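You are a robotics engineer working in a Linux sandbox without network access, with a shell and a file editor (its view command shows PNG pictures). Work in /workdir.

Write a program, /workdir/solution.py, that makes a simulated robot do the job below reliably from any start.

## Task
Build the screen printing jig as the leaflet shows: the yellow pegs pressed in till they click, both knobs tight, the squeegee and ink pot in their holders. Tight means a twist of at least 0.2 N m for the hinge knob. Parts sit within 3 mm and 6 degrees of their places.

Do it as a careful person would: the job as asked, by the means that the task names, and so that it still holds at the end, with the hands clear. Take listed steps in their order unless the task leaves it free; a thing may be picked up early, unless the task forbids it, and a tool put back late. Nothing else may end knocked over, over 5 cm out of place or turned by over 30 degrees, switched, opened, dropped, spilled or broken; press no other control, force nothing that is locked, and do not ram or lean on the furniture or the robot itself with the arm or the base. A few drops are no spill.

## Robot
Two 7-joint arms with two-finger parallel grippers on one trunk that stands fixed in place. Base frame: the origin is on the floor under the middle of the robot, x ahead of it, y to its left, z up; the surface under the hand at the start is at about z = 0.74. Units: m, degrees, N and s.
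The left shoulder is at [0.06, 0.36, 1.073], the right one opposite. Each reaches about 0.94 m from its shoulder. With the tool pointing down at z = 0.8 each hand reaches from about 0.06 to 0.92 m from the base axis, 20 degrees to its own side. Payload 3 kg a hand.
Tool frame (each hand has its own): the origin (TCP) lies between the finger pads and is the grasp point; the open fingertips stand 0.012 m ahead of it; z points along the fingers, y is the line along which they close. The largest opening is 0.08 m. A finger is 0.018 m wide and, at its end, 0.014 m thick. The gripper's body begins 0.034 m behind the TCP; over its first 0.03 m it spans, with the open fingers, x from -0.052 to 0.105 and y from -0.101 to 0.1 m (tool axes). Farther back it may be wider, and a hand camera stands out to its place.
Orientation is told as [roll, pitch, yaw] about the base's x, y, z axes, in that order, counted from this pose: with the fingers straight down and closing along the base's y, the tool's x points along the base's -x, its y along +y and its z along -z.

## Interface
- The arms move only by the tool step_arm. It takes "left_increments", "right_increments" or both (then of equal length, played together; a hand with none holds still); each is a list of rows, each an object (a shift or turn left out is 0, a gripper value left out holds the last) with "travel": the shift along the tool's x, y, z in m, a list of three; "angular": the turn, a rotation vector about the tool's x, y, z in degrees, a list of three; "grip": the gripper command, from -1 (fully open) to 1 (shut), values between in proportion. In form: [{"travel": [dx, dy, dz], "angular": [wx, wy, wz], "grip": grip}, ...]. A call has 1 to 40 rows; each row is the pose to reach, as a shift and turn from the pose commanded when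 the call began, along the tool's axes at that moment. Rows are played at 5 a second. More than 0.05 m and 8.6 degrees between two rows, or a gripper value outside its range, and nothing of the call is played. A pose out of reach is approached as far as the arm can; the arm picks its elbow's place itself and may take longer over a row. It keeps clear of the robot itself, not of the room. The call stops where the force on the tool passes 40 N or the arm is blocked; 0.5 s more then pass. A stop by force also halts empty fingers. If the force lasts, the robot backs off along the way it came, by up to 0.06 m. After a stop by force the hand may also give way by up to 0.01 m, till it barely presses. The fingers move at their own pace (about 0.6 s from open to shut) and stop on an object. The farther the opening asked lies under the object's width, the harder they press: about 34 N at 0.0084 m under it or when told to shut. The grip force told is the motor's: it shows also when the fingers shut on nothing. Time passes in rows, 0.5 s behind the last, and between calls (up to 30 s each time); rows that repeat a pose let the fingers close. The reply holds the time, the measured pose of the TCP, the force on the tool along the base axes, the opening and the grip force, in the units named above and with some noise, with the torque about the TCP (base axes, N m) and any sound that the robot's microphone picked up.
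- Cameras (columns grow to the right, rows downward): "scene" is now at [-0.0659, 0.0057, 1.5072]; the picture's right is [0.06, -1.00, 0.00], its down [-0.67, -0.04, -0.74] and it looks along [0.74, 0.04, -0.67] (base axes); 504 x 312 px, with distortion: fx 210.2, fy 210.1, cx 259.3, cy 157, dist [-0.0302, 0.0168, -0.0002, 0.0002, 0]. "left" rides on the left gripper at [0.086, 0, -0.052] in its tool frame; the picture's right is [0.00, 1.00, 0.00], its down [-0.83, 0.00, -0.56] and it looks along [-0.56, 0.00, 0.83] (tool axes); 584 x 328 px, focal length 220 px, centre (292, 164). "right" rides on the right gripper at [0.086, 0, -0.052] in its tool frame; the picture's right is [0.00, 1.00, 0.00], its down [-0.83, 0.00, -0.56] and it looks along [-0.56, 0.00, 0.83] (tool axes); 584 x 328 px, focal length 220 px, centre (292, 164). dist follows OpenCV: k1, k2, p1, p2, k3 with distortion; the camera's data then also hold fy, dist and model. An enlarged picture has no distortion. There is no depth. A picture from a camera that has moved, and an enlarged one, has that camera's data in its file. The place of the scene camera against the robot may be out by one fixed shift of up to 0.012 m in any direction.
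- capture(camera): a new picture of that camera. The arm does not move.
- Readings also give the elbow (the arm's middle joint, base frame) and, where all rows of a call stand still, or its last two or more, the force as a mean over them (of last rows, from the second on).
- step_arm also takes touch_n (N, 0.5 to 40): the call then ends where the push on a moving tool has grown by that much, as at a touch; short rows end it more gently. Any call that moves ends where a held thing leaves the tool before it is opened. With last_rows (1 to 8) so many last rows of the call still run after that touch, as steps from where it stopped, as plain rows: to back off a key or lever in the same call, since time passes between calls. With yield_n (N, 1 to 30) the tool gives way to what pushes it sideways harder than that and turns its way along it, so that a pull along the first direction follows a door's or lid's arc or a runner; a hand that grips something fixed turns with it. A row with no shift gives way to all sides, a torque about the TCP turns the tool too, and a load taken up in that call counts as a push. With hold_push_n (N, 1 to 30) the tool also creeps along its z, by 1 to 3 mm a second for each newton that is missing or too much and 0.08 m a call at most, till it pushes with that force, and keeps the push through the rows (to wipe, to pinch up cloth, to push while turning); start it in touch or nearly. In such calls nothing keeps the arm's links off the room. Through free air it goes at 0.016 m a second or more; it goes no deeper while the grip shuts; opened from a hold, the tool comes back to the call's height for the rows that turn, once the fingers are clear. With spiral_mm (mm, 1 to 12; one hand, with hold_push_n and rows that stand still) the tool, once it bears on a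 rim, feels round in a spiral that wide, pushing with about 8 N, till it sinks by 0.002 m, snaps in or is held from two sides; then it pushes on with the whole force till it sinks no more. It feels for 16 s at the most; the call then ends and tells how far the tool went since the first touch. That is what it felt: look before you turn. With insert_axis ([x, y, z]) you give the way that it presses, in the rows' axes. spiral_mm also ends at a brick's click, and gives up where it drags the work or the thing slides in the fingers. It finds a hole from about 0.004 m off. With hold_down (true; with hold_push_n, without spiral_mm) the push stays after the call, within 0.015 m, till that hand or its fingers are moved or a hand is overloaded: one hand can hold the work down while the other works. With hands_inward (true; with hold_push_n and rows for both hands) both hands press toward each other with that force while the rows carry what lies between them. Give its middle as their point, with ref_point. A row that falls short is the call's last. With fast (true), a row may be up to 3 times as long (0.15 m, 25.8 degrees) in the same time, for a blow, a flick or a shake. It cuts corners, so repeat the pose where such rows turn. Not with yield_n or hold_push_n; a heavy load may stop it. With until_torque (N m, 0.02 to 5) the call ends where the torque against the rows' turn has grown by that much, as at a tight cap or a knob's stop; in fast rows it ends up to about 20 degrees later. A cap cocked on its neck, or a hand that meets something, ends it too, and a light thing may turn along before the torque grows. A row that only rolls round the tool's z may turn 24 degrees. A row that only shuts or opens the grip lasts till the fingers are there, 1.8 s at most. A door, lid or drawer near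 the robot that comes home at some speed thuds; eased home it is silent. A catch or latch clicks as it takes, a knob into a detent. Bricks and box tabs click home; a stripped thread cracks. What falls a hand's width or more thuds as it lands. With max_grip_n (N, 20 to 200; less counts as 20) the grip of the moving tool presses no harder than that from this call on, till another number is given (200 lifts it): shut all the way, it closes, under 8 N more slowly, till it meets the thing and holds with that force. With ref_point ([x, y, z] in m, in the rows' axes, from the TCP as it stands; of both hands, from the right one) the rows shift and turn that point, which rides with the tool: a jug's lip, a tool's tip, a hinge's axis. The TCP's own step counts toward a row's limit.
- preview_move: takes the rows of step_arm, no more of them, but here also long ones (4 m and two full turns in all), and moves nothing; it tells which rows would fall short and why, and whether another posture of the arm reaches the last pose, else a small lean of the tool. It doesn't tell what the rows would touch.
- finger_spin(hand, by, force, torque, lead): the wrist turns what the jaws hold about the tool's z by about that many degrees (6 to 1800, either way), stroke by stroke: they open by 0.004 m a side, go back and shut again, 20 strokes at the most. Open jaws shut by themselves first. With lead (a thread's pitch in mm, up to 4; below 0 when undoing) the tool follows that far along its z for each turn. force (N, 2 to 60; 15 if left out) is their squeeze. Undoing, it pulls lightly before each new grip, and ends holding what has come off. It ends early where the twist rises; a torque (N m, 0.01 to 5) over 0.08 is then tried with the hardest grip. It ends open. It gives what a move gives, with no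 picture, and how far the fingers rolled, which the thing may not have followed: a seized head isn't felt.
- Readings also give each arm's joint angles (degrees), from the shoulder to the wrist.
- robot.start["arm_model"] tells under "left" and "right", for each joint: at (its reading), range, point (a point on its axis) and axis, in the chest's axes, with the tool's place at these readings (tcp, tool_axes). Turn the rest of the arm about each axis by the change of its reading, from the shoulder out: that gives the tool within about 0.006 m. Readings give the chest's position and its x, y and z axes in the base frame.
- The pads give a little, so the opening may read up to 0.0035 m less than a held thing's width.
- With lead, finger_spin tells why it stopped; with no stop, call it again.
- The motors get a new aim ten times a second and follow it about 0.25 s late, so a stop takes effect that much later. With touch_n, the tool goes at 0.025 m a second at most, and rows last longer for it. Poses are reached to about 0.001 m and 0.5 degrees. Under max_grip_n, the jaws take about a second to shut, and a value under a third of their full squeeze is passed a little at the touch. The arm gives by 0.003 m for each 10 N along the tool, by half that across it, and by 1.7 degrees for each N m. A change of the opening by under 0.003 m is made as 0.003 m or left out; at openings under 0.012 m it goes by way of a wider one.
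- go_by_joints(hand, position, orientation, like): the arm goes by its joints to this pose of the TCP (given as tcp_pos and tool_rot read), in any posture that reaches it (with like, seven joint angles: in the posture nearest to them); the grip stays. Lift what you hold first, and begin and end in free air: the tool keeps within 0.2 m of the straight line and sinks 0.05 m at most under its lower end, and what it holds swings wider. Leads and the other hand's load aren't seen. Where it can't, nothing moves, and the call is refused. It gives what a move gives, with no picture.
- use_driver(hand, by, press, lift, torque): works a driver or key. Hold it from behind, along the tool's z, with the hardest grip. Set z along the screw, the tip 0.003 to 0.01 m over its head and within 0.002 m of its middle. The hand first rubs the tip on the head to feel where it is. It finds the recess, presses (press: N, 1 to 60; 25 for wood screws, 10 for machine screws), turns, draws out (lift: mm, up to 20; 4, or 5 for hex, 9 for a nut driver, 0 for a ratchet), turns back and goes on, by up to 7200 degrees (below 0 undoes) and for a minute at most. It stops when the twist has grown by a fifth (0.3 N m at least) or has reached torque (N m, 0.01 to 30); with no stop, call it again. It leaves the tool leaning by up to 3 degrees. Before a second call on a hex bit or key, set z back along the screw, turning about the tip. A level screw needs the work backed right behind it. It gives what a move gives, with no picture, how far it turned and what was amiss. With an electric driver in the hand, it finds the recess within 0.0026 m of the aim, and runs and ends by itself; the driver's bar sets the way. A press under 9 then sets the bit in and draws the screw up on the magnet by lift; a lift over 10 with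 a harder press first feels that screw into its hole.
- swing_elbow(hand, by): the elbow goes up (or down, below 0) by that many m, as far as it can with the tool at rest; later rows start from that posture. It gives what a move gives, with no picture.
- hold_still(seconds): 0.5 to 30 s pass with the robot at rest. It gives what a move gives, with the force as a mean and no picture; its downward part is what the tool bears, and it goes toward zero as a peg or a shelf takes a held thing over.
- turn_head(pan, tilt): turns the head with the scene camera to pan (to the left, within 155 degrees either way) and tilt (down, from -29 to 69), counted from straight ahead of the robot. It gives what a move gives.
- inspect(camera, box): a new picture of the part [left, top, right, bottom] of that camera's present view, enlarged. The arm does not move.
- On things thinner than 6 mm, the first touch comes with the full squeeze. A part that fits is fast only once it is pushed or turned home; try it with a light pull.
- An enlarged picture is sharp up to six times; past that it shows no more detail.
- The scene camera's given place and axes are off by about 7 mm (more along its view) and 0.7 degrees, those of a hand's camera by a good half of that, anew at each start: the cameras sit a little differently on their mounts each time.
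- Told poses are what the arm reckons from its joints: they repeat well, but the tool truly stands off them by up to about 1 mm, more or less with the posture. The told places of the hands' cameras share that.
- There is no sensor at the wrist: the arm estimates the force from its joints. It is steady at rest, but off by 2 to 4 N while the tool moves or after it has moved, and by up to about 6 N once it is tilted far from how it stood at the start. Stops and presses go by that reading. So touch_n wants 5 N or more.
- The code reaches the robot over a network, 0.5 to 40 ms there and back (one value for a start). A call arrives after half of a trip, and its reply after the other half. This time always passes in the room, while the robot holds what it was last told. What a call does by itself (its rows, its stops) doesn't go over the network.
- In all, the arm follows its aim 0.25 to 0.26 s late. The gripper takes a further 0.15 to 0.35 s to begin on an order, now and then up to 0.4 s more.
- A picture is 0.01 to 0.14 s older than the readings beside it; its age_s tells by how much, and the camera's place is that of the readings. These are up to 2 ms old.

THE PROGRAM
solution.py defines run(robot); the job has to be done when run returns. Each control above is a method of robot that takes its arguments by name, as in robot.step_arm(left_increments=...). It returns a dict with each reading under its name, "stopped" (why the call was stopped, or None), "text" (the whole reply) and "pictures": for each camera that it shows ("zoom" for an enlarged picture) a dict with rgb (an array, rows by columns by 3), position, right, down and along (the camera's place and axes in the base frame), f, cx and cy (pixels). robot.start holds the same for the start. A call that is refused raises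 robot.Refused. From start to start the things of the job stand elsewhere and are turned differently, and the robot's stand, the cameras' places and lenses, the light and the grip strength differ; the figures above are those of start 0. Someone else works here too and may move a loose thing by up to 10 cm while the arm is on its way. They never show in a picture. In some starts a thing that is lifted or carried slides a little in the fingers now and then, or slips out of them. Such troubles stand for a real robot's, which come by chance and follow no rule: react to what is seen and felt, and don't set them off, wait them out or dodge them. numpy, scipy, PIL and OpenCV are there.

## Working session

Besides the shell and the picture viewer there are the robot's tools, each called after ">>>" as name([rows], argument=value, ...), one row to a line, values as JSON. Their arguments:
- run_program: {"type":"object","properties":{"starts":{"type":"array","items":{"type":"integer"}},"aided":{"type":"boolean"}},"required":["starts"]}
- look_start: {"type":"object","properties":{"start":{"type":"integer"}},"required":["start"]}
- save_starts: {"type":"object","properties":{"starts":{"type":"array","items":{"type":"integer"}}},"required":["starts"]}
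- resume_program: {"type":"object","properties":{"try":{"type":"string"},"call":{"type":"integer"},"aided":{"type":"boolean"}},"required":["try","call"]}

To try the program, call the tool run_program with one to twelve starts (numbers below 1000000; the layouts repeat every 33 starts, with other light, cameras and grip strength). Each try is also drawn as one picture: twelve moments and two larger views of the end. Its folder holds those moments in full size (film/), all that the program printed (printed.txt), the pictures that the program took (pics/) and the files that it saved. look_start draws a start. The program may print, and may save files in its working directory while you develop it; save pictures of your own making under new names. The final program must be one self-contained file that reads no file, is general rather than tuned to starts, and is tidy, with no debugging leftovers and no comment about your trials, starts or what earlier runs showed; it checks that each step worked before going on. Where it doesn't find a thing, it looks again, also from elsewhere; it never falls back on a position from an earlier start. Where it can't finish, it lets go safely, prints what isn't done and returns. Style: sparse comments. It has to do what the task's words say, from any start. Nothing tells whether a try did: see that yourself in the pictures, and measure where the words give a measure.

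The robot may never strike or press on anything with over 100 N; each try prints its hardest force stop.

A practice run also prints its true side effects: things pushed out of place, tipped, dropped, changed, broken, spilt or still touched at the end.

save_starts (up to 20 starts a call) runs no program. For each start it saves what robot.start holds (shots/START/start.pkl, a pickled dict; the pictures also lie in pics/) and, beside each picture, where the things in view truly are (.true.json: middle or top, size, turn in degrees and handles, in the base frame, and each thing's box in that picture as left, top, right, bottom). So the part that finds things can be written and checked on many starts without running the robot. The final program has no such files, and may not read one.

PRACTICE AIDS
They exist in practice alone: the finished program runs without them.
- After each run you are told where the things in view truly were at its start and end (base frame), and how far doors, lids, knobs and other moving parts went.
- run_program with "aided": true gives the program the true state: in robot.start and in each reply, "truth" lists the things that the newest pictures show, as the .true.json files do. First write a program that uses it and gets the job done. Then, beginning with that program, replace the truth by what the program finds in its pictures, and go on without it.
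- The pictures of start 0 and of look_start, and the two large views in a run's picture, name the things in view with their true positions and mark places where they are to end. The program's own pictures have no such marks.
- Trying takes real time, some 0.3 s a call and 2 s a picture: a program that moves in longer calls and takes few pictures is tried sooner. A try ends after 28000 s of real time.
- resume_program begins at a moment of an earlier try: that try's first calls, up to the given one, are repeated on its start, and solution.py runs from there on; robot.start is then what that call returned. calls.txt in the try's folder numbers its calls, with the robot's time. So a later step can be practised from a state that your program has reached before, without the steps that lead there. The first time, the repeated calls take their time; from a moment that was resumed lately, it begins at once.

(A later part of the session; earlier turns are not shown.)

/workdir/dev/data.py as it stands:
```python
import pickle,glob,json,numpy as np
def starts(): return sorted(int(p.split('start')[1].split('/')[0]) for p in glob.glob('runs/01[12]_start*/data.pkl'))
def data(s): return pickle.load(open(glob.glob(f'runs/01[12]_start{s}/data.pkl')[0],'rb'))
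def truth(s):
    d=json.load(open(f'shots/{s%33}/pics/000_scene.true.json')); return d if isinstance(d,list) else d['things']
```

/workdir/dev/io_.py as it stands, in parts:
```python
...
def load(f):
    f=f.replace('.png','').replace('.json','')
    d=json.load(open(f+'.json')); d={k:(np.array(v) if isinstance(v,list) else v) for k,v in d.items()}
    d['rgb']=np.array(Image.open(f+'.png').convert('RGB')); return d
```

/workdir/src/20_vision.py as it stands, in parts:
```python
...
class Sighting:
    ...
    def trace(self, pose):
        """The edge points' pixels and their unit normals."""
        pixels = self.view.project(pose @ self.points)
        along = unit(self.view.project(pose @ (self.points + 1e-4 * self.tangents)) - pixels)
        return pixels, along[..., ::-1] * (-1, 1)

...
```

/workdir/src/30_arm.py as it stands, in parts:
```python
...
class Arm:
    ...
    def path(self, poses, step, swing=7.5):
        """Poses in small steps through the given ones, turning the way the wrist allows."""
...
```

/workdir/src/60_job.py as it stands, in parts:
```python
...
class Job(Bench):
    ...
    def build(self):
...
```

```bash
cd /workdir; cat src/50_bench.py; cat dev/harness.py
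```

```text
# ---------------------------------------------------------------- knowing the bench

class Bench:
    """The arms, and what they have seen on the table."""

    def __init__(self, robot):
        self.link = Link(robot)
        self.arms = [Arm(self.link, "right"), Arm(self.link, "left")]
        self.table, self.base = 0.74, None
        self.trays, self.furniture, self.loose = {}, [], []
        self.mounted = {}  # seat: the part's kind and its pose on the base

    def other(self, arm):
        return self.arms[arm is self.arms[0]]

    def nearer(self, point):
        return min(self.arms, key=lambda arm: norm(point - arm.shoulder))

    def jig(self):
        return [self.base] * bool(self.base) + [Thing(kind, self.base.pose @ pose) for kind, pose in self.mounted.values()]

    def things(self, without=None):
        return [thing for thing in self.jig() + list(self.trays.values()) + self.loose if thing is not without]

    def relief(self, without=None):
        return Relief(self.things(without) + self.furniture, self.table)

    def park(self, arm):
        rest = Pose([0.42, 0.5 * arm.sign, 1.02], DOWN)
        if norm(arm.aim.p - rest.p) > 0.02:
            self.travel(arm, rest, alone=False)

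    def travel(self, arm, target, opening=None, alone=True):
        """Takes a hand over everything to a pose, or to the nearest free one above it."""
        if alone:
            self.park(self.other(arm))
        relief = self.relief()
        points = np.vstack([BODY_POINTS, finger_points(round(max(arm.width, opening or 0), 3), 0),
                            arm.load.pose @ arm.load.kind.skin if arm.load else np.zeros((0, 3))])
        low = min(arm.aim.p[2], target.p[2])
        level = stack(arm.path([pose.raised(low - pose.p[2]) for pose in (arm.aim, target)], 0.01))
        cruise = low + max(0.022 - relief.clearance(level, points, 12).min(), 0)
        target = target.raised(max(0.008 - relief.clearance(stack([target]), points, 6)[0], 0))
        corners = [arm.within_reach(pose.raised(cruise - pose.p[2])) for pose in (arm.aim, target) if pose.p[2] < cruise - 0.002]
        poses = arm.path([arm.aim, *[corner for corner in corners for _ in range(2)], target, target], 0.035)
        if not arm.follow(poses, opening):
            raise Setback(f"the {arm.side} arm was stopped on its way")

    def view_from(self, arm, point, radius, distance, side_on, slant, tiles=1):
        self.travel(arm, arm.vantage(point, distance, side_on, slant), WIDE_OPEN)
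        return arm.look(point + circle(radius), tiles)

    def spot_base(self):
        """Roughly where the head camera sees the base."""
        for pan, tilt in ((None, None), (0, 45), (20, 45), (-20, 45), (0, 60)):
            if pan is not None:
                self.link.call("turn_head", pan=pan, tilt=tilt)
            picture = self.link.call("capture", camera="scene")["pictures"]["scene"]
            hue, saturation, value = cv2.split(cv2.cvtColor(picture["rgb"] / np.float32(255), cv2.COLOR_RGB2HSV))
            v, u = np.nonzero((np.abs(hue - COLOURS[TEAL][0]) < 24) & (saturation > 0.43) & (value > 0.2))
            eye = camera_pose(picture)
            rays = np.c_[u - picture["cx"], v - picture["cy"], np.full(len(u), picture["f"])] @ eye.R.T
            points = eye.p + rays * (self.table + BASE_HEIGHT - eye.p[2]) / np.minimum(rays[:, 2:], -1)
            points = points[(np.abs(points[:, :2] - (0.7, 0)) < (0.3, 0.5)).all(1)]
            if len(points) > 300:
                return np.median(points, axis=0)
        raise Setback("the base is not to be seen")

    def find_base(self, swing):
        """Finds the base with both hand cameras, and calibrates them on it."""
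        for arm in self.arms:
            self.park(arm)
        middle, views, felt = self.spot_base(), [], []
        for arm in self.arms:
            own = [self.view_from(arm, middle, 0.19, 0.27, side_on + swing, slant)
                   for side_on, slant in ((-70, 28), (0, 48), (70, 18), (165, 2))]
            arm.balance, views = balance(own), views + own
        tries = (find([view], BASE, 1, self.table + 0.003, lambda p: norm(p - middle) < 0.08, []) for view in views[2:])
        self.base = next((found[0] for found in tries if found), None)
        if not self.base:
            raise Setback("the base is not recognised")
        self.base.pose = calibrate(views, self.base.pose, 20)
        for arm in self.arms[::-1]:
            felt += self.feel_base(arm)
        if felt:
            self.base.pose = calibrate(views, self.base.pose.raised(np.mean(felt) - self.base.pose.p[2]), 0.1)
        self.table = self.base.pose.p[2] - BASE_HEIGHT

    def feel_base(self, arm):
        """The height of the base's top by touch, if that is near what was seen."""
        spot = self.base.pose @ np.array([-0.02, 0, FINGER_LENGTH])
        tools = stack([Pose(spot, R) for R in turn(Z, np.arange(0, 360, 15)) @ DOWN])
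        cost = arm.effort(tools) + self.relief().crowding(tools.raised(0.003), 0, (0,))
        if np.isinf(cost.min()):
            return []
        tool = tools[cost.argmin()]
        self.travel(arm, tool.raised(0.03), 0)
        touched = arm.feel(tool.raised(0.005), 4 * MM) and not arm.feel(tool.raised(-0.006), 0.6 * MM)
        height = arm.pose.p[2] - FINGER_LENGTH
        arm.rise(0.04)
        return [height] if touched and abs(height - self.base.pose.p[2]) < 0.004 else []

    def survey(self, arm, swing=0):
        """Looks over a hand's tray and what lies on and around it."""
        side = arm.side
        level = self.base.pose.p[2] - BASE_HEIGHT + TRAY_HEIGHT
        guess = self.trays[side].pose if side in self.trays else flat(*self.base.pose.p[:2] + (0.01, 0.295 * arm.sign), level)
        aim = guess.p + (0.03, 0.02 * arm.sign, 0)
        views = [self.view_from(arm, aim, 0.24, 0.4, side_on + swing, slant, 2) for side_on, slant in ((170, 10), (55, 20), (-60, 22))]
        tray = locate(views, TRAYS[side], guess, spread_of((15, 15, 0.5), 0.1, 4), self.jig())
        if tray.score < 0.3:
            found = find(views, TRAYS[side], 1, self.table, lambda p: norm(p - guess.p) < 0.15, [])
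            if not found:
                raise Setback(f"the {side} tray is not recognised")
            tray = found[0]
        self.trays[side] = Thing(tray.kind, flat(*tray.pose.p[:2], level, heading(tray.pose.R[:, 0])))
        if side == "left" and not self.furniture:
            rim = locate(views, BIN_RIM, flat(*guess.p[:2] + (0, 0.175), self.table + 0.06), spread_of((0.1, 10, 0.5), 0.01, 1))
            behind = flat(tray.pose.p[0] + 0.16, self.base.pose.p[1], self.table)
            self.furniture = [Thing(BIN, rim.pose), Thing(BEHIND_TRAYS, behind)]
        return views, aim

    def stock_up(self, arm, swing=0):
        views, aim = self.survey(arm, swing)
        self.review(views, aim, 0.3)
        known = [thing.kind for thing in self.loose if self.side_of(thing) == arm.side]
        for kind in dict.fromkeys(STOCK[arm.side]):
            self.gather(views, kind, aim, 0.31, STOCK[arm.side].count(kind) - known.count(kind))

    def side_of(self, thing):
        return "left" if thing.middle[1] > self.base.pose.p[1] else "right"

    def missing(self, kind):
        here = [thing.kind for thing in self.things()] + [arm.load.kind for arm in self.arms if arm.load]
        return len(STEPS[kind]) - here.count(kind)

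    def gather(self, views, kind, centre, radius, most=3, levels=None):
        """Adds the parts of a kind that are missing, where the views show them near a point."""
        found = []
        for level in levels or [self.table + TRAY_HEIGHT]:
            count = min(self.missing(kind), most - len(found))
            if count > 0:
                new = find(views, kind, count, level, lambda p: norm((p - centre)[:, :2]) < radius, self.things())
                self.loose, found = self.loose + new, found + new
        return found

    def review(self, views, centre, radius):
        """Checks the loose parts near a point against new views, and looks for those that have gone."""
        gone = []
        for thing in [thing for thing in self.loose if norm(thing.middle - centre) < radius]:
            others = self.things(thing)
            if sum(s.share for s in sightings(views, thing.kind, thing.pose, others)) > 0.8:
                seen = refine(views, thing.kind, thing.pose, spread_of(1.5, 2, 3), others)
                if seen.score < 0.6 * thing.score:
                    self.loose.remove(thing)
                    gone.append(thing.kind)
        for kind in gone:
            self.gather(views, kind, centre, radius + 0.1, 1)

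    def levels(self, point):
        """The heights that a part near a point may rest at."""
        levels = [self.table + TRAY_HEIGHT]
        if np.abs(self.base.pose.inv() @ point)[:2].max() < 0.16:
            levels += [self.base.pose.p[2] + 0.01 * k for k in range(1 + 2 * bool(self.mounted))][::2]
        return levels

    def examine(self, thing):
        """Looks closely from two sides. Returns the part as it now lies, if it is still about, and the views."""
        arm, middle, kind = self.nearer(thing.middle), thing.middle, thing.kind
        if arm.stretch(Pose(middle, DOWN)) < 0.66 and self.side_of(thing) != arm.side:
            arm = self.other(arm) if self.other(arm).stretch(Pose(middle, DOWN)) < 0.7 else arm
        side_ons = sorted((-50, 50), key=lambda s: abs(arm.twist(arm.vantage(middle, 0.2, s, 25)) - arm.twist(arm.aim)))
        views = [self.view_from(arm, middle, kind.radius + 0.045, 0.17 + kind.radius * 0.7, side_on, 25) for side_on in side_ons]
        self.loose.remove(thing)
        others = self.things()
        found = find(views, kind, 1, thing.corners[:, 2].min(), lambda p: norm((p - middle)[:, :2]) < 0.05, others, [thing.pose])
        self.loose += found
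        self.review(views, middle, kind.radius + 0.07)
        return (self.at_rest(views, found[0]) if found else None), views

    def at_rest(self, views, thing):
        """Makes a fit more exact where the part seems to lie flat on something known."""
        kind, up = thing.kind, thing.pose.R[2]
        if kind.period == 0 and abs(up[2]) < 0.5:
            face = unit(up * (1, 1, 0))
        else:
            face = np.sign(up) * (np.abs(up) == np.abs(up).max())
        pose = thing.pose.turned(align(thing.pose.R @ face, Z), thing.middle)
        points = pose @ kind.skin
        gap = points[:, 2].min() - self.relief(thing).height(points[points[:, 2] < points[:, 2].min() + MM]).max()
        pose, doubt = (pose.raised(-gap), 0.3) if abs(gap) < 2.5 * MM else (pose, 3)
        level = refine(views, kind, pose, spread_of((3, 3, doubt), 0.3, 5), self.things(thing))
        if angle(up, face) < 15 and level.evidence > 0.93 * thing.evidence:
            thing.pose = level.pose
        return thing

    def search(self, kind, near=None):
        """Looks for a missing part: around a point first, then over the trays, the base and the rest of the table."""
        def sweep(point, swing):
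            arm = self.nearer(point)
            point = np.r_[point[:2], self.table]
            views = [self.view_from(arm, point, 0.2, 0.33, side_on + swing, slant, 2) for side_on, slant in ((150, 10), (40, 24))]
            self.review(views, point, 0.2)
            self.gather(views, kind, point, 0.24, 1, self.levels(point))

        middle = np.mean([tray.pose.p for tray in self.trays.values()], axis=0)
        spots = middle + grid((-0.06, 0.16), (-0.5, -0.25, 0, 0.3), 0)
        spots = [near] * (near is not None) + sorted(spots, key=lambda spot: norm(spot - (middle if near is None else near)))
        wanted = self.missing(kind) - 1
        for swing in (0, -90):
            for spot in spots:
                if self.missing(kind) > wanted:
                    sweep(spot, swing)
        if self.missing(kind) > wanted:
            raise Setback(f"a {kind.name} is nowhere to be seen")

    def follow_base(self, views, others=()):
        """Brings the base's pose up to date."""
        others = self.jig()[1:] + list(others)
        seen = refine(views, BASE, self.base.pose, spread_of((3, 3, 0.1), 0.02, 2), others)
        for shift, spin in ((8, 4), (40, 12)):
            if seen.score < 0.45:
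                seen = max(seen, locate(views, BASE, self.base.pose, spread_of((shift, shift, 0.1), 0.02, spin)), key=lambda t: t.score)
        if seen.score < 0.35:
            raise Setback("the base is not where it was")
        self.base.pose = flat(*seen.pose.p[:2], self.base.pose.p[2], heading(seen.pose.R[:, 0]))

    def look_at_base(self, arm):
        views = [self.view_from(arm, self.base.pose.p, 0.19, 0.28, 60, 18)]
        try:
            self.follow_base(views)
        except Setback:
            self.park(arm)
            middle = self.spot_base()
            views = [self.view_from(arm, middle, 0.22, 0.33, side_on, 15) for side_on in (150, 40)]
            for found in find(views, BASE, 1, self.table + 0.003, lambda p: norm(p - middle) < 0.1, []):
                self.base.pose = flat(*found.pose.p[:2], self.base.pose.p[2], heading(found.pose.R[:, 0]))
            self.follow_base(views)

    def look_in_hand(self, arm, view, others=()):
        """Brings the held part's pose in the fingers up to date."""
        kind, tool, expected = arm.load.kind, arm.pose, arm.held.pose
        loose = spread_of((3, 0.4, 3), 1, 1, tool.R)
        loose[4] *= 8
        seen = refine([view], kind, expected, loose, others)
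        if seen.score < 0.6:
            seen = max(seen, locate([view], kind, expected, loose * 2, others), key=lambda thing: thing.evidence)
        if seen.score < 0.3:
            raise Setback(f"the {kind.name} is not seen in the fingers")
        if norm(seen.corners - expected @ kind.corners).max() < 2 * MM:
            seen = refine([view], kind, seen.pose, loose * 0.25, others, expected, (1.0,))
        arm.load.pose = tool.inv() @ seen.pose


# ---- dev harness
import time as _time, re as _re, traceback as _tb
np.set_printoptions(precision=2,suppress=True,linewidth=200)
_log=open('log.txt','w')
def LOG(*x): print(*x,file=_log,flush=True)
def _short(t):
    for a,b in (('the force on the tool changed by as much as was asked','TOUCH'),("; the commanded pose now lies on the row's line, as far along as the tool got",'~line'),('; the commanded pose is now the measured one','~meas'),(' (right hand)',''),(' (left hand)',''),('tool went since the first touch','went'),('it sank and bears again, or is held from two sides','SANK')): t=t.replace(a,b)
    return t
class Spy:
    def __init__(s,robot): s._r=robot; s.start=robot.start; s.Refused=robot.Refused; s.n=0; s.truth=robot.start.get('truth')
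    def __getattr__(s,name):
        f=getattr(s._r,name)
        def g(**a):
            t0=_time.time()
            try: r=f(**a)
            except s.Refused as e:
                LOG('  REFUSED',name,e); raise
            s.n+=1; dt=_time.time()-t0
            if r.get('truth'): s.truth=r['truth']
            if name=='preview_move':
                LOG(f'  [{s.n}] preview',r['text'][:150].replace('\n',' ')); return r
            if name in('inspect','capture'):
                LOG(f'  [{s.n}] {name} {a.get("camera")} ({dt:.1f})'); return r
            sides=[k[:-11] for k in a if k.endswith('_increments')] or [a.get('hand','right')]
            opt={k:v for k,v in a.items() if not k.endswith('_increments')}
            extra=[l for l in r['text'].split('\n') if not _re.match(r'(time_s|left_|right_|chest|head|left joints|right joints)',l)]
            for side in sides:
                rows=a.get(side+'_increments',[])
                LOG(f'  [{s.n}] t{r["time_s"]:.0f}({dt:.1f}) {side[0]} {name[:6]}{len(rows)}',opt or '',np.array(r[side+'_tcp_pos'])*1000,np.array(r[side+'_tool_rot']),'F',np.array(r[side+'_ft_force']),'T',np.array(r[side+'_torque']),'w%.1f'%(r[side+'_grip_width']*1000),'g%.0f'%r[side+'_finger_force'],_short(' | '.join(extra)))
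            return r
        return g
_run=run
def run(robot):
    t=_time.time()
    try: _run(Spy(robot))
    except Exception:
        LOG(_tb.format_exc()); print(_tb.format_exc()[-700:])
    LOG('real time',_time.time()-t)
```

```bash
cd /workdir; cat src/60_job.py
```

```text
# ---------------------------------------------------------------- the job

class Job(Bench):
    def placings(self, kind, seat, relief, grasps=None):
        places = self.base.pose @ seat.pose @ kind.likenesses
        return {arm: Access(arm, grasps or grasps_of(kind), places, relief, GAPS_TO_LEAVE) for arm in self.arms}

    def plan(self, thing, seat, detour=True):
        relief = self.relief(thing)
        return plan_for(thing, self.placings(thing.kind, seat, relief), relief, detour)

    def grip(self, arm, kind, pose, width):
        """Shuts the fingers on a part that is at a pose."""
        inside = arm.pose.inv() @ pose
        arm.set_jaws(0)
        if not -4 * MM < arm.width - width < 2.5 * MM:
            raise Setback(f"the fingers did not get the {kind.name}")
        arm.load = Load(kind, inside, arm.width)

    def pick(self, thing, plan, views):
        arm, kind, relief = plan.arm, thing.kind, self.relief(thing)
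        tool = plan.place @ plan.grasp
        opening, up = relief.opening(tool, plan.width), unit(Z - tool.R[:, 1] * tool.R[2, 1])
        top = max(thing.corners[:, 2].max() + 0.03 - tool.p[2], 0.04)
        self.travel(arm, tool.moved(top * up), opening)
        view = arm.look(thing.corners, margin=0.02)
        seen = refine([view], kind, plan.place, spread_of((1.5, 1.5, 0.3), 0.5, 2), self.things(thing))
        if seen.score < 0.65 * thing.score or norm(seen.pose @ kind.corners - plan.place @ kind.corners).max() > 4 * MM:
            raise Setback(f"the {kind.name} is not where it was")
        tool = seen.pose @ plan.grasp
        if not (arm.feel(tool.moved((top - 0.012) * up), 4 * MM) and arm.feel(tool) or norm(arm.pose.p - tool.p) < 1.5 * MM):
            raise Setback(f"something is in the way of the fingers at the {kind.name}")
        self.grip(arm, kind, seen.pose, plan.width)
        arm.load.pose = plan.grasp.inv()
        self.loose.remove(thing)
        arm.rise(0.006, 0.003)
        if not arm.rise(self.lift_needed(arm)):
            raise Setback(f"the {kind.name} does not come up")

    def lift_needed(self, arm):
        points = arm.load.pose @ arm.load.kind.skin
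        return max(0.015 - self.relief().clearance(stack([arm.aim]), points, 6)[0], 0.02)

    def let_go(self, arm):
        """Opens a little and lifts the hand off. Returns the part as it was left."""
        thing, width = arm.held, arm.load.width + MM
        arm.load = None
        arm.set_jaws(min(self.relief().opening(arm.pose, round(width, 3)), width + 0.01))
        arm.aim = Pose(arm.pose.p, arm.aim.R)
        arm.rise(max(thing.corners[:, 2].max() + 0.03 - arm.aim.p[2], 0.04), 0.008)
        return thing

    def hand_over(self, giver, seat):
        """Passes the load to the other hand, in a grasp that suits the seat."""
        taker, kind, relief = self.other(giver), giver.load.kind, self.relief()
        grasps = grasps_of(kind)
        self.look_in_hand(giver, giver.look(giver.held.corners, margin=0.008))
        near = beside(grasps, giver.load.pose.inv(), round(giver.load.width + MM, 3))
        for index, _ in islice(ranked(grasps, self.placings(kind, seat, relief)[taker], near), 6):
            grasp, width = grasps.poses[index], grasps.widths[index]
            meeting = self.meeting(giver, taker, giver.load.pose @ grasp, relief)
            if meeting:
                break
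        else:
            raise Setback(f"the hands can't pass the {kind.name}")
        self.travel(giver, meeting)
        self.look_in_hand(giver, giver.look(giver.held.corners, margin=0.008))
        back = Pose((0, 0, -0.045))
        self.travel_beside(taker, giver.held.pose @ grasp @ back, min(width + 0.01, WIDE_OPEN))
        giver.check_load()
        hand = [Thing(fingers(round(giver.width, 4)), giver.pose), Thing(BODY, giver.pose)]
        view = taker.look(giver.held.corners, margin=0.01)
        seen = refine([view], kind, giver.held.pose, spread_of(1, 1, 1), hand)
        pose = seen.pose if seen.score > 0.5 else giver.held.pose
        try:
            if not taker.feel(pose @ grasp, 3 * MM) and norm(taker.pose.p - (pose @ grasp).p) > 2 * MM:
                raise Setback(f"the hands met over the {kind.name}")
            self.grip(taker, kind, pose, width)
        except Setback:
            taker.set_jaws(width + 0.01)
            taker.move(pose @ grasp @ back @ back, step=0.01)
            raise
        taker.load.pose = grasp.inv()
        width, giver.load = giver.load.width, None
        giver.set_jaws(width + 0.008)
        giver.move(giver.aim @ Pose((0, 0, -0.03)), step=0.006)
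        giver.move(giver.aim @ Pose((0, 0, -0.06)))
        self.park(giver)
        taker.check_load()
        return taker

    def travel_beside(self, arm, target, opening):
        """Brings a hand to a pose near the other hand, from its own side."""
        self.travel(arm, target.moved((0, 0.08 * arm.sign, 0.04)), opening, alone=False)
        if not arm.move(target, step=0.02):
            raise Setback(f"the {arm.side} arm was stopped on its way")

    def meeting(self, giver, taker, between, relief):
        """A pose of the giving hand at which the other can take up its pose relative to it."""
        a, b = Z, between.R[:, 2]
        across = unit(a - b) * -giver.sign
        up = unit(np.cross(np.cross(across, 1e-3 * X - a - b), across))
        frame = np.array([np.cross(across, up), across, up])
        turns = [turn(Z, yaw) @ turn(X, pitch) @ turn(Y, roll) @ frame
                 for yaw in (0, -20, 20) for pitch in (0, -8, 8) for roll in range(-180, 180, 20)]
        middle = np.mean([tray.pose.p for tray in self.trays.values()], axis=0)
        tools = Pose(np.tile([min(middle[0] - 0.07, 0.68), 0, self.table], (len(turns), 1)), turns)
        points = np.vstack([BODY_POINTS, between @ BODY_POINTS, giver.load.pose @ giver.load.kind.skin])
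        tools = tools.moved(np.outer(np.maximum(0.03 - relief.clearance(tools, points, 12), 0.09), Z))
        cost = giver.effort(tools, 100) + taker.effort(tools @ between, 100)
        return next((tools[k] for k in np.argsort(cost)[:3] if np.isfinite(cost[k]) and giver.can_reach(tools[k])), None)

    def poses_to_leave(self, arm, places, relief):
        """The tool's poses that put its load at the places, and their costs."""
        tools = places @ arm.load.pose.inv()
        cost = arm.effort(tools, 52)
        fit = np.isfinite(cost)
        cost[fit] += relief.crowding(tools[fit], round(arm.load.width + MM, 3), GAPS_TO_LEAVE)
        return tools, cost

    def set_down(self, arm, seat=None):
        """Lays the load on a free place on a tray; if a seat is given, one from which it can be taken there."""
        kind, relief = arm.load.kind, self.relief()
        level = self.table + TRAY_HEIGHT
        spots = np.vstack([tray.pose @ lattice((-0.135, -0.12, 0), (0.11, 0.12, 0), 0.025) for tray in self.trays.values()])
        turns = [turn(Z, yaw) @ lie @ turn(Z, spin) for yaw in range(0, 360, 20) for lie in kind.lies
                 for spin in (0, 90, 180, 270) if spin % (kind.period or 90) == 0 and (spin == 0 or abs(lie[2, 2]) < 0.5)]
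        turns = [R for R in turns if (R @ arm.load.pose.R[2])[2] < -0.6]
        places = stack([Pose(spot - R @ kind.middle - ((kind.corners - kind.middle) @ R[2]).min() * Z, R)
                        for spot in spots[relief.height(spots, 12) < level + MM] for R in turns] or [arm.held.pose])
        places = places[np.isfinite(arm.effort(places @ arm.load.pose.inv(), 52))]
        places = places[relief.clearance(places, kind.skin, 6) > -MM]
        places = places[relief.height(places @ kind.skin).min(1) > level - MM]
        tools = places @ arm.load.pose.inv()
        rough = (arm.effort(tools, 52) + 4 * norm(tools.p - arm.aim.p) + 6 * np.abs(places.p[:, 1])
                 + sum(relief.clearance(places, kind.skin, margin) < -MM for margin in (14, 24)))
        options = []
        for k in np.argsort(rough):
            if len(options) < (12 if seat else 1) and not any(
                    norm(places.p[k] - places.p[j]) < 0.12 and norm(rotvec(places.R[k].T @ places.R[j])) < 50 for _, j in options):
                if np.isfinite(self.poses_to_leave(arm, places[k:k + 1], relief)[1][0]):
                    options.append((rough[k], k))
        if not options:
            raise Setback(f"there is no room to set the {kind.name} down")
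        if seat:
            placings = self.placings(kind, seat, relief)
            options = [(0.3 * cost + min(plan_for(Thing(kind, places[k]), placings, relief, False).cost, 99), k) for cost, k in options]
        place = places[min(options)[1]]
        self.travel(arm, (place @ arm.load.pose.inv()).raised(0.03))
        self.look_in_hand(arm, arm.look(arm.held.corners, margin=0.008))
        tool = place @ arm.load.pose.inv()
        if arm.feel(tool.raised(0.005), 3 * MM):
            arm.feel(tool.raised(-0.003), 0.7 * MM, 5)
        self.loose.append(self.let_go(arm))

    def line_up(self, arm, seat):
        """From just above the seat, the tool's pose that has the load in it."""
        kind = arm.load.kind
        for _ in range(3):
            tools, cost = self.poses_to_leave(arm, self.base.pose @ seat.pose @ self.turns_in_seat(arm), self.relief())
            if np.isinf(cost.min()):
                return None
            cost += norm(rotvec(arm.aim.R.T @ tools.R)) / 400
            tool = tools[cost.argmin()]
            self.travel(arm, tool.raised(seat.entry + 0.018))
            place = self.base.pose @ seat.pose
            views = [arm.look(np.vstack([arm.held.corners, place @ kind.corners]), margin=0.008), arm.look(self.base.corners)]
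            self.look_in_hand(arm, views[0])
            self.follow_base(views, [arm.held])
            tools = self.base.pose @ seat.pose @ self.turns_in_seat(arm) @ arm.load.pose.inv()
            tool = tools[norm(rotvec(arm.aim.R.T @ tools.R)).argmin()]
            if norm((tool.p - arm.aim.p)[:2]) < 0.008 and norm(rotvec(arm.aim.R.T @ tool.R)) < 5:
                return tool
        return None

    @staticmethod
    def turns_in_seat(arm):
        return arm.load.kind.likenesses

    def insert(self, arm, seat, tool):
        """Lowers the load into its seat. Returns whether it went home."""
        def left():
            return arm.pose.p[2] - tool.p[2]

        kind = arm.load.kind
        arm.move(tool.raised(seat.entry + 0.008), step=0.004)
        arm.feel(tool.raised(-0.002), MM, 6)
        if kind is PEG:
            return any("snap" in arm.press(28, 4 if left() > 0.006 else 1) for _ in range(2))
        for _ in range(3):
            if left() < 2 * MM:
                return True
            arm.press(8, 3.5)
        return left() < 2 * MM

    def seat(self, arm, seat):
        """Puts the load in its seat. Returns False if this grasp does not allow that."""
        kind = arm.load.kind
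        for _ in range(3):
            tool = self.line_up(arm, seat)
            if not tool:
                return False
            if self.insert(arm, seat, tool):
                break
            arm.aim = Pose(arm.pose.p, arm.aim.R)
            arm.rise(tool.p[2] + seat.entry + 0.018 - arm.aim.p[2], 0.004)
        else:
            return False
        self.loose.append(self.let_go(arm))
        self.verify(arm, self.loose[-1], seat)
        return True

    def verify(self, arm, thing, seat):
        """Counts a part as mounted if a new look shows it in its seat."""
        kind = thing.kind
        views = [arm.look(thing.corners, margin=0.025), arm.look(self.base.corners)]
        self.follow_base(views, [thing])
        places = self.base.pose @ seat.pose @ kind.likenesses
        place = places[norm(rotvec(thing.pose.R.T @ places.R)).argmin()]
        seen = refine(views[:1], kind, place, spread_of((0.7, 0.7, 2), 1.5, 1.5), self.jig())
        error = place.inv() @ seen.pose
        if seen.score < 0.4 or norm(error.p) > 2.5 * MM or angle(error.R[:, 2], Z) > 4:
            raise Setback(f"the {kind.name} is not in its seat")
        self.loose.remove(thing)
        self.mounted[seat] = kind, self.base.pose.inv() @ place

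    def deliver(self, arm, seat, route):
        if route == "seat" and self.seat(arm, seat):
            return
        if route == "hand over":
            arm = self.hand_over(arm, seat)
            if self.seat(arm, seat):
                return
        self.set_down(arm, seat)

    def recover(self):
        """Empties the hands and lifts them clear."""
        for arm in self.arms:
            arm.aim = arm.pose
            if arm.load and arm.width > arm.load.width - 4 * MM:
                try:
                    arm.rise(self.lift_needed(arm))
                    self.set_down(arm)
                except Setback:
                    pass
            if arm.load:
                self.last_seen, arm.load = arm.held.middle, None
            if arm.aim.p[2] < self.table + 0.12:
                arm.set_jaws(max(arm.width + 0.008, 0.02))
                arm.rise(0.05, 0.008)

    def next_pair(self, kind):
        """A loose part of the kind and a free seat for it."""
        seats = [seat for seat in STEPS[kind] if seat not in self.mounted]
        if self.missing(kind) and (self.last_seen is not None or not any(thing.kind is kind for thing in self.loose)):
            near, self.last_seen = self.last_seen, None
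            self.search(kind, near)
        things = [thing for thing in self.loose if thing.kind is kind]
        if len(things) == 1 or kind is PEG:
            thing = min(things, key=lambda thing: min(self.plan(thing, seats[0]).cost, 99) - 99 * self.over_base(thing))
            return thing, min(seats, key=lambda seat: norm(self.base.pose @ seat.pose.p - thing.middle) * (kind is not PEG))
        things.sort(key=lambda thing: not self.over_base(thing))
        order = min((seats, seats[::-1]), key=lambda order: sum(
            norm(self.base.pose @ seat.pose.p - self.nearer(thing.middle).shoulder) ** 4 for thing, seat in zip(things, order)))
        return things[0], order[0]

    def over_base(self, thing, margin=0.0):
        return bool((np.abs(self.base.pose.inv() @ (thing.pose @ thing.kind.skin))[:, :2] < np.array([0.12, 0.115]) + margin).all(1).any())

    def mount_one(self, kind):
        thing, seat = self.next_pair(kind)
        self.last_seen = thing.middle
        thing, views = self.examine(thing)
        if not thing:
            raise Setback(f"the {kind.name} has gone from its place")
        self.last_seen = None
        plan = self.plan(thing, seat)
        if not plan.route:
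            return self.rake(thing)
        self.pick(thing, plan, views)
        self.deliver(plan.arm, seat, plan.route)

    def rake(self, thing):
        raise Setback(f"the {thing.kind.name} can't be grasped")

    def persist(self, action, *arguments, tries=4):
        """Repeats an action after setbacks."""
        for left in range(tries, 0, -1):
            try:
                return action(*arguments)
            except Setback as setback:
                print(f"Setback: {setback}.")
                self.recover()
                if left == 1:
                    raise

    def knob_stretch(self, base):
        return max(min(arm.stretch(Pose(base @ seat.pose.p + 0.01 * Z, DOWN)) for arm in self.arms) for seat in STEPS[KNOB])

    def draw_base_near(self):
        """Pulls the base by a pin till upright hands reach both knobs."""
        front = max(tray.corners[:, 0].min() for tray in self.trays.values())
        pulls = np.arange(0, max(self.base.pose.p[0] - front - 0.035, 0.001), 0.005)
        pull = next((pull for pull in pulls if self.knob_stretch(self.base.pose.moved(-pull * X)) < 0.683), pulls[-1])
        if pull < 0.012:
            return
        pin = min(self.base.pose @ PINS, key=lambda pin: abs(pin[1] - self.base.pose.p[1]) + 0.1 * pin[0])
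        arm = self.nearer(pin)
        tools = stack([Pose(pin - R @ (FINGER_LENGTH * Z) + (MM + 0.009 * np.sin(np.radians(abs(lean)))) * Z, R)
                       for yaw in (-90, 90) for lean in range(-20, 21, 5) for R in [tool_axes(yaw, (0, lean))]])
        cost = arm.effort(tools) + self.relief().crowding(tools.raised(0.5 * MM), 0.014, (3 * MM,))
        if np.isinf(cost.min()):
            raise Setback("the base's pin is out of reach")
        grasp = self.base.pose.inv() @ tools[cost.argmin()]
        self.travel(arm, (self.base.pose @ grasp).raised(0.05), 0.024)
        self.follow_base([arm.look(self.base.corners)])
        arm.feel((self.base.pose @ grasp).raised(0.012), 4 * MM) and arm.feel(self.base.pose @ grasp, MM)
        arm.set_jaws(0)
        start = arm.pose.p
        if abs(arm.width - 0.0075) < 0.003:
            arm.move(arm.aim.moved(-pull * X), step=0.004)
        self.base.pose = self.base.pose.moved((arm.pose.p - start) * (1, 1, 0))
        arm.set_jaws(0.02)
        arm.aim = arm.pose
        arm.rise(0.05)
        self.look_at_base(arm)
        if self.knob_stretch(self.base.pose) > 0.703:
            raise Setback("the base is still too far away")

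    def tighten(self, seat):
        """Runs a knob down its post till it is tight."""
        def tools_at(pose):
            return stack([Pose(self.base.pose @ pose.p + 0.0215 * Z, R) for R in turn(Z, np.arange(0, 360, 10)) @ DOWN])

        pose = self.mounted[seat][1]
        arm = min(self.arms, key=lambda arm: arm.stretch(tools_at(pose)[0]))
        k = np.abs(arm.twist(tools_at(pose))).argmin()
        self.travel(arm, tools_at(pose)[k].raised(0.04), 0.04)
        self.follow_base([arm.look(self.base.corners)])
        if not arm.feel(tools_at(pose)[k]):
            raise Setback("the fingers don't get round the knob")
        for _ in range(6):
            reply = self.link.call("finger_spin", hand=arm.side, by=1080, lead=1, torque=KNOB_TORQUE)
            arm.aim = arm.pose
            if "torque asked" in reply["text"]:
                break
        arm.rise(0.05)
        self.mounted[seat] = KNOB, seat.pose.raised(-KNOB_TRAVEL)

    def prepare(self):
        swings = iter((0, 30, -30, 15) * 3)
        self.persist(lambda: self.find_base(next(swings)))
        self.home = self.base.pose
        for arm in self.arms[::-1]:
            self.persist(lambda: self.stock_up(arm))
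        self.persist(self.draw_base_near)

    def build(self):
        self.last_seen = None
        self.prepare()
        for kind, seats in STEPS.items():
            for _ in range(4 * len(seats)):
                if any(seat not in self.mounted for seat in seats):
                    self.persist(self.mount_one, kind)
            for seat in seats if kind is KNOB else ():
                self.persist(self.tighten, seat)


KNOB_TORQUE = 0.35


def run(robot):
    Job(robot).build()
```

View /workdir/start0/pics/000_scene.png

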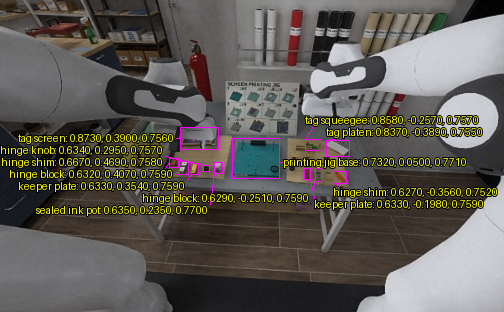

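```bash
cd /workdir; cat > dev/build.sh <<'EOF'
#!/bin/bash
# dev/build.sh [dev files]: development build ; dev/build.sh --final : clean build
cd /workdir
if [ "$1" == "--final" ]; then cat src/*.py | grep -v 'DEBUG' > solution.py
else cat src/*.py dev/trace.py "$@" dev/harness.py > solution.py; fi
python3 -m py_compile solution.py && python3 -m pyflakes solution.py 2>/dev/null
wc -l solution.py
EOF
chmod +x dev/build.sh; python3 -c "import pyflakes" ; ls runs; cat dev/off.py dev/o_plan.py; ls runs/010_start0 runs/010_start0/pics | head -30
```

```text
002_start0
003_start0
004_start0
005_start0
006_start0
007_start0
008_start0
009_start0
010_start0
011_start2
011_start5
012_start0
012_start1
012_start10
012_start11
012_start12
012_start13
012_start3
012_start4
012_start6
012_start7
012_start8
012_start9
import sys,time,pickle; sys.path.insert(0,'dev')
from data import *
from PIL import Image
for f in sorted(glob.glob('src/[12]*.py')): exec(compile(open(f).read(),f,'exec'))
np.set_printoptions(precision=2,suppress=True,linewidth=200)
cv2.setNumThreads(1)
class FakeArm:
    def __init__(s,side): s.side=side; s.lens_error=Pose(); s.balance=np.ones(3); s.sign=1 if side=='left' else -1
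def load_views(s,cal=None):
    d=data(s); arms={k:FakeArm(k) for k in('right','left')}; out={}
    for k,side,p,R,w,g in d['views']:
        a=arms[side]; a.pose=Pose(p,R); a.width=w
        if cal: a.lens_error=Pose(*cal[side]); a.balance=cal.get(side+'b',np.ones(3))
        out.setdefault(k if k=='cal' else side,[]).append(View(g,a))
    return arms,out
def draw(v,things,s=1.0,crop=None):
    im=cv2.resize(v.rgb,None,fx=s,fy=s,interpolation=cv2.INTER_CUBIC)
    for t in things:
        S=Sighting(v,t.kind,t.pose)
        for q in v.project(t.pose@S.points): cv2.circle(im,(int((q[0]+.5)*s*16-8),int((q[1]+.5)*s*16-8)),12,(255,0,255),-1,cv2.LINE_AA,4)
    return im
def sheet(ims,nc,out):
    h=max(i.shape[0] for i in ims); w=max(i.shape[1] for i in ims)
    M=np.zeros((h*-(-len(ims)//nc),w*nc,3),np.uint8)
    for k,i in enumerate(ims): M[k//nc*h:k//nc*h+i.shape[0],k%nc*w:k%nc*w+i.shape[1]]=i
    Image.fromarray(M).save(out)
import sys,time,pickle,glob; sys.path.insert(0,'dev')
from data import *
for f in sorted(glob.glob('src/[1234]*.py')): exec(compile(open(f).read(),f,'exec'))
np.set_printoptions(precision=2,suppress=True,linewidth=200); cv2.setNumThreads(1)
cals=pickle.load(open('dev/cals.pkl','rb')); KINDS={k.name:k for k in PARTS}
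class R0: pass
def mkarms():
    r=R0(); r.start=pickle.load(open('shots/0/start.pkl','rb')); L=Link(r); return [Arm(L,'right'),Arm(L,'left')]
arms=mkarms()
for s in [int(a) for a in sys.argv[1:]]:
    c=cals[s]; base=Pose(*c['base']); trays=[Thing(TRAYS[k],Pose(*c[k+'t'])) for k in TRAYS]
    mid=(trays[0].pose.p+trays[1].pose.p)/2
    fix=trays+[Thing(BIN,Pose(*c['bin'])),Thing(BEHIND_TRAYS,flat(mid[0]+0.165,mid[1],0.74))]
    loose=[Thing(KINDS[n],Pose(p,R)) for n,p,R,q in pickle.load(open(f'dev/found{s}.pkl','rb'))]
    for pull in np.arange(0,0.116,0.005):
        b=base.moved(-pull*X)
        if max(min(a.stretch(Pose((b@k.pose).p+0.01*Z,DOWN)) for a in arms) for k in STEPS[KNOB])<0.685: break
    fix.append(Thing(BASE,b)); line=f'{s} pull {pull*1000:.0f}:'
    for kind,seats in STEPS.items():
        seats=list(seats)
        for t in sorted([t for t in loose if t.kind is kind],key=lambda t:t.pose.p[1]):
            t0=time.time(); seat=seats.pop(0); loose.remove(t)
            relief=Relief(fix+loose,0.74); G=grasps_of(kind)
            placings={a:Access(a,G,b@seat.pose@kind.likenesses,relief,GAPS_TO_LEAVE) for a in arms}
            p=plan_for(t,placings,relief)
            line+=f' {kind.name[:4]}:'+(f'{p.arm.side[0].upper()}{ {"seat":"","hand over":"H","set down":"D"}[p.route]}{p.cost:.1f}/w{p.width*1000:.0f}t{angle((p.place@p.grasp).R[:,2],-Z):.0f}' if p.route else 'NONE')+(f'({time.time()-t0:.0f}s)' if time.time()-t0>2 else '')
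            fix.append(Thing(kind,b@seat.pose))
    print(line,flush=True)
runs/010_start0:
calls.txt
film
film.png
log.txt
pics
printed.txt
solution.py

runs/010_start0/pics:
101_zoom.json
101_zoom.png
110_zoom.json
110_zoom.png
113_zoom.json
113_zoom.png
118_zoom.json
118_zoom.png
120_zoom.json
120_zoom.png
123_zoom.json
123_zoom.png
126_zoom.json
126_zoom.png
129_zoom.json
129_zoom.png
131_zoom.json
131_zoom.png
134_zoom.json
134_zoom.pngTraceback (most recent call last):
  File "<string>", line 1, in <module>
    import pyflakes
ModuleNotFoundError: No module named 'pyflakes'
```

```bash
cd /workdir; cat dev/o_find.py; python3 - <<'EOF'
import json
t=json.load(open('shots/0/pics/000_scene.true.json')) if __import__('os').path.exists('shots/0/pics/000_scene.true.json') else None
print(json.dumps(t)[:1500])
EOF
ls shots/0 shots/0/pics; head -c 600 runs/010_start0/calls.txt; tail -5 runs/010_start0/printed.txt
```

```text
exec(open('dev/off.py').read())
cals=pickle.load(open('dev/cals.pkl','rb'))
NAMES={'screen bumper':BUMPER,'register peg':PEG,'hinge shim':SHIM,'keeper plate':KEEPER,'hinge block':BLOCK,'tag platen':PLATEN,'hinge knob':KNOB,'sealed ink pot':POT,'tag screen':SCREEN,'tag squeegee':SQUEEGEE}
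STOCK={'left':[(SCREEN,1),(POT,1),(SHIM,1),(KEEPER,1),(KNOB,1),(BLOCK,1)],'right':[(PLATEN,1),(SQUEEGEE,1),(SHIM,1),(KEEPER,1),(PEG,3),(BUMPER,1),(KNOB,1),(BLOCK,1)]}
res={}
for s in [int(a) for a in sys.argv[1:]] or starts():
    arms,V=load_views(s,cals[s]); base=Pose(*cals[s]['base']); T=truth(s); ims=[]; res[s]=[]
    for side in('left','right'):
        tray=Thing(TRAYS["left"] if side=='left' else TRAYS["right"],Pose(*cals[s][side+'t']))
        things=[Thing(BASE,base),tray]
        allowed=lambda p:(np.abs(p[:,0]-tray.pose.p[0])<0.22)&(np.abs(p[:,1]-tray.pose.p[1]+(0.02 if side=='right' else 0.0))<0.2)
        line=f'{s:2d}{side[0]}'
        for K,n in STOCK[side]:
            t0=time.time(); f=find(V[side],K,n,0.7483,allowed,things); dt=time.time()-t0; things+=f
            line+=f' {K.name[:4]}({dt:.1f})'+'MISSING '*(n-len(f))
            wrong=[q.evidence for q in DEBUG if all(norm(q.middle-t.middle)>0.015 for t in f)]
            near=[q.evidence/t.evidence for q in DEBUG for t in f if norm(q.middle-t.middle)<0.015 and (norm(q.middle-t.middle)>0.003 or min(angle(q.pose.R[:,2],t.pose.R[:,2]),180*(K not in(SHIM,KEEPER))+angle(q.pose.R[:,2],-t.pose.R[:,2]))>20)]
            w=max(wrong+[0])/min([t.evidence for t in f]+[1e9]); n_=max(near+[0])
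            line+=(' w%.2f'%w)*bool(w>0.4)+(' n%.2f'%n_)*bool(n_>0.6)
            for t in f:
                c=[x for x in T if NAMES.get(x['name']) is K]
                e=min([(t.middle-x['centre'])*1000 for x in c],key=norm) if c else np.zeros(3)
                line+=' %.2f'%t.score+(' t%.0f'%angle(t.pose.R[:,2],Z))*bool(angle(t.pose.R[:,2],Z)>5 and K not in(PEG,))+('[%.1f,%.1f]'%(norm(e[:2]),e[2]) if 3.5<norm(e)<100 else '')
                res[s].append((K.name,t.pose.p,t.pose.R,t.score))
        print(line,flush=True)
        ims+=[draw(V[side][k],things[2:],0.8) for k in(0,1)]
    sheet(ims,2,f'pics/find{s}.png')
    pickle.dump(res[s],open(f'dev/found{s}.pkl','wb'))
{"time_s": 0.0, "things": [{"name": "printing jig base", "centre": [0.732, 0.05, 0.771], "size": [0.23, 0.24, 0.063], "yaw": -90.0, "tilt": 0, "foot_top_z": [0.74, 0.803], "box": [232, 138, 279, 178]}, {"name": "screen bumper", "centre": [0.697, -0.305, 0.761], "size": [0.016, 0.016, 0.026], "yaw": 44.0, "tilt": 0, "foot_top_z": [0.748, 0.774]}, {"name": "tag platen", "centre": [0.837, -0.389, 0.755], "size": [0.056, 0.114, 0.014], "yaw": -44.0, "tilt": 0, "foot_top_z": [0.748, 0.762], "box": [326, 140, 349, 156]}, {"name": "hinge shim", "centre": [0.667, 0.469, 0.758], "size": [0.022, 0.066, 0.008], "yaw": 94.0, "tilt": 11, "foot_top_z": [0.748, 0.769], "box": [169, 158, 178, 167]}, {"name": "hinge block", "centre": [0.632, 0.407, 0.759], "size": [0.022, 0.066, 0.022], "yaw": -89.0, "tilt": 0, "foot_top_z": [0.748, 0.77], "box": [179, 161, 188, 174]}, {"name": "keeper plate", "centre": [0.633, 0.354, 0.759], "size": [0.022, 0.066, 0.006], "yaw": -89.0, "tilt": 0, "foot_top_z": [0.756, 0.762], "box": [191, 163, 198, 174]}, {"name": "hinge shim", "centre": [0.627, -0.356, 0.752], "size": [0.022, 0.066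, 0.008], "yaw": 115.0, "tilt": 0, "foot_top_z": [0.748, 0.756], "box": [333, 171, 346, 183]}, {"name": "hinge block", "centre": [0.629, -0.251, 0.759], "size": [0.022, 0.066, 0.022], "yaw": -94.0, "tilt": 0, "foot_top_z": [0.748, 0.77], "box": [315, 168, 321, 181]}, {"name": "keeper plate", "centre": [0.633, -0.198, 0.759], "size": [0.022, 0.066, 0.006], "yaw": -94.0, "tilt": 0, 
shots/0:
pics
start.pkl

shots/0/pics:
000_left.json
000_left.png
000_left.true.json
000_right.json
000_right.png
000_right.true.json
000_scene.json
000_scene.png
000_scene.true.json
1 1.5 s step_arm
2 2.5 s step_arm
3 3.4 s step_arm
4 4.3 s step_arm
5 5.3 s step_arm
6 6.2 s step_arm
7 7.2 s step_arm
8 8.1 s step_arm
9 9.0 s step_arm
10 10.0 s step_arm
11 10.9 s step_arm
12 11.8 s step_arm
13 12.8 s step_arm
14 13.7 s step_arm
15 14.7 s step_arm
16 15.6 s step_arm
17 16.5 s step_arm
18 17.5 s step_arm
19 18.4 s step_arm
20 20.2 s step_arm
21 23.2 s step_arm
22 24.3 s step_arm
23 27.2 s step_arm
24 28.4 s step_arm
25 29.7 s step_arm
26 29.7 s inspect
27 31.5 s step_arm
28 35.2 s step_arm
29 36.4 s step_arm
30 39.3 s step_arm
31 41.2 s step_arm
32 42.6 s step_arm
33 42.6 s i
```

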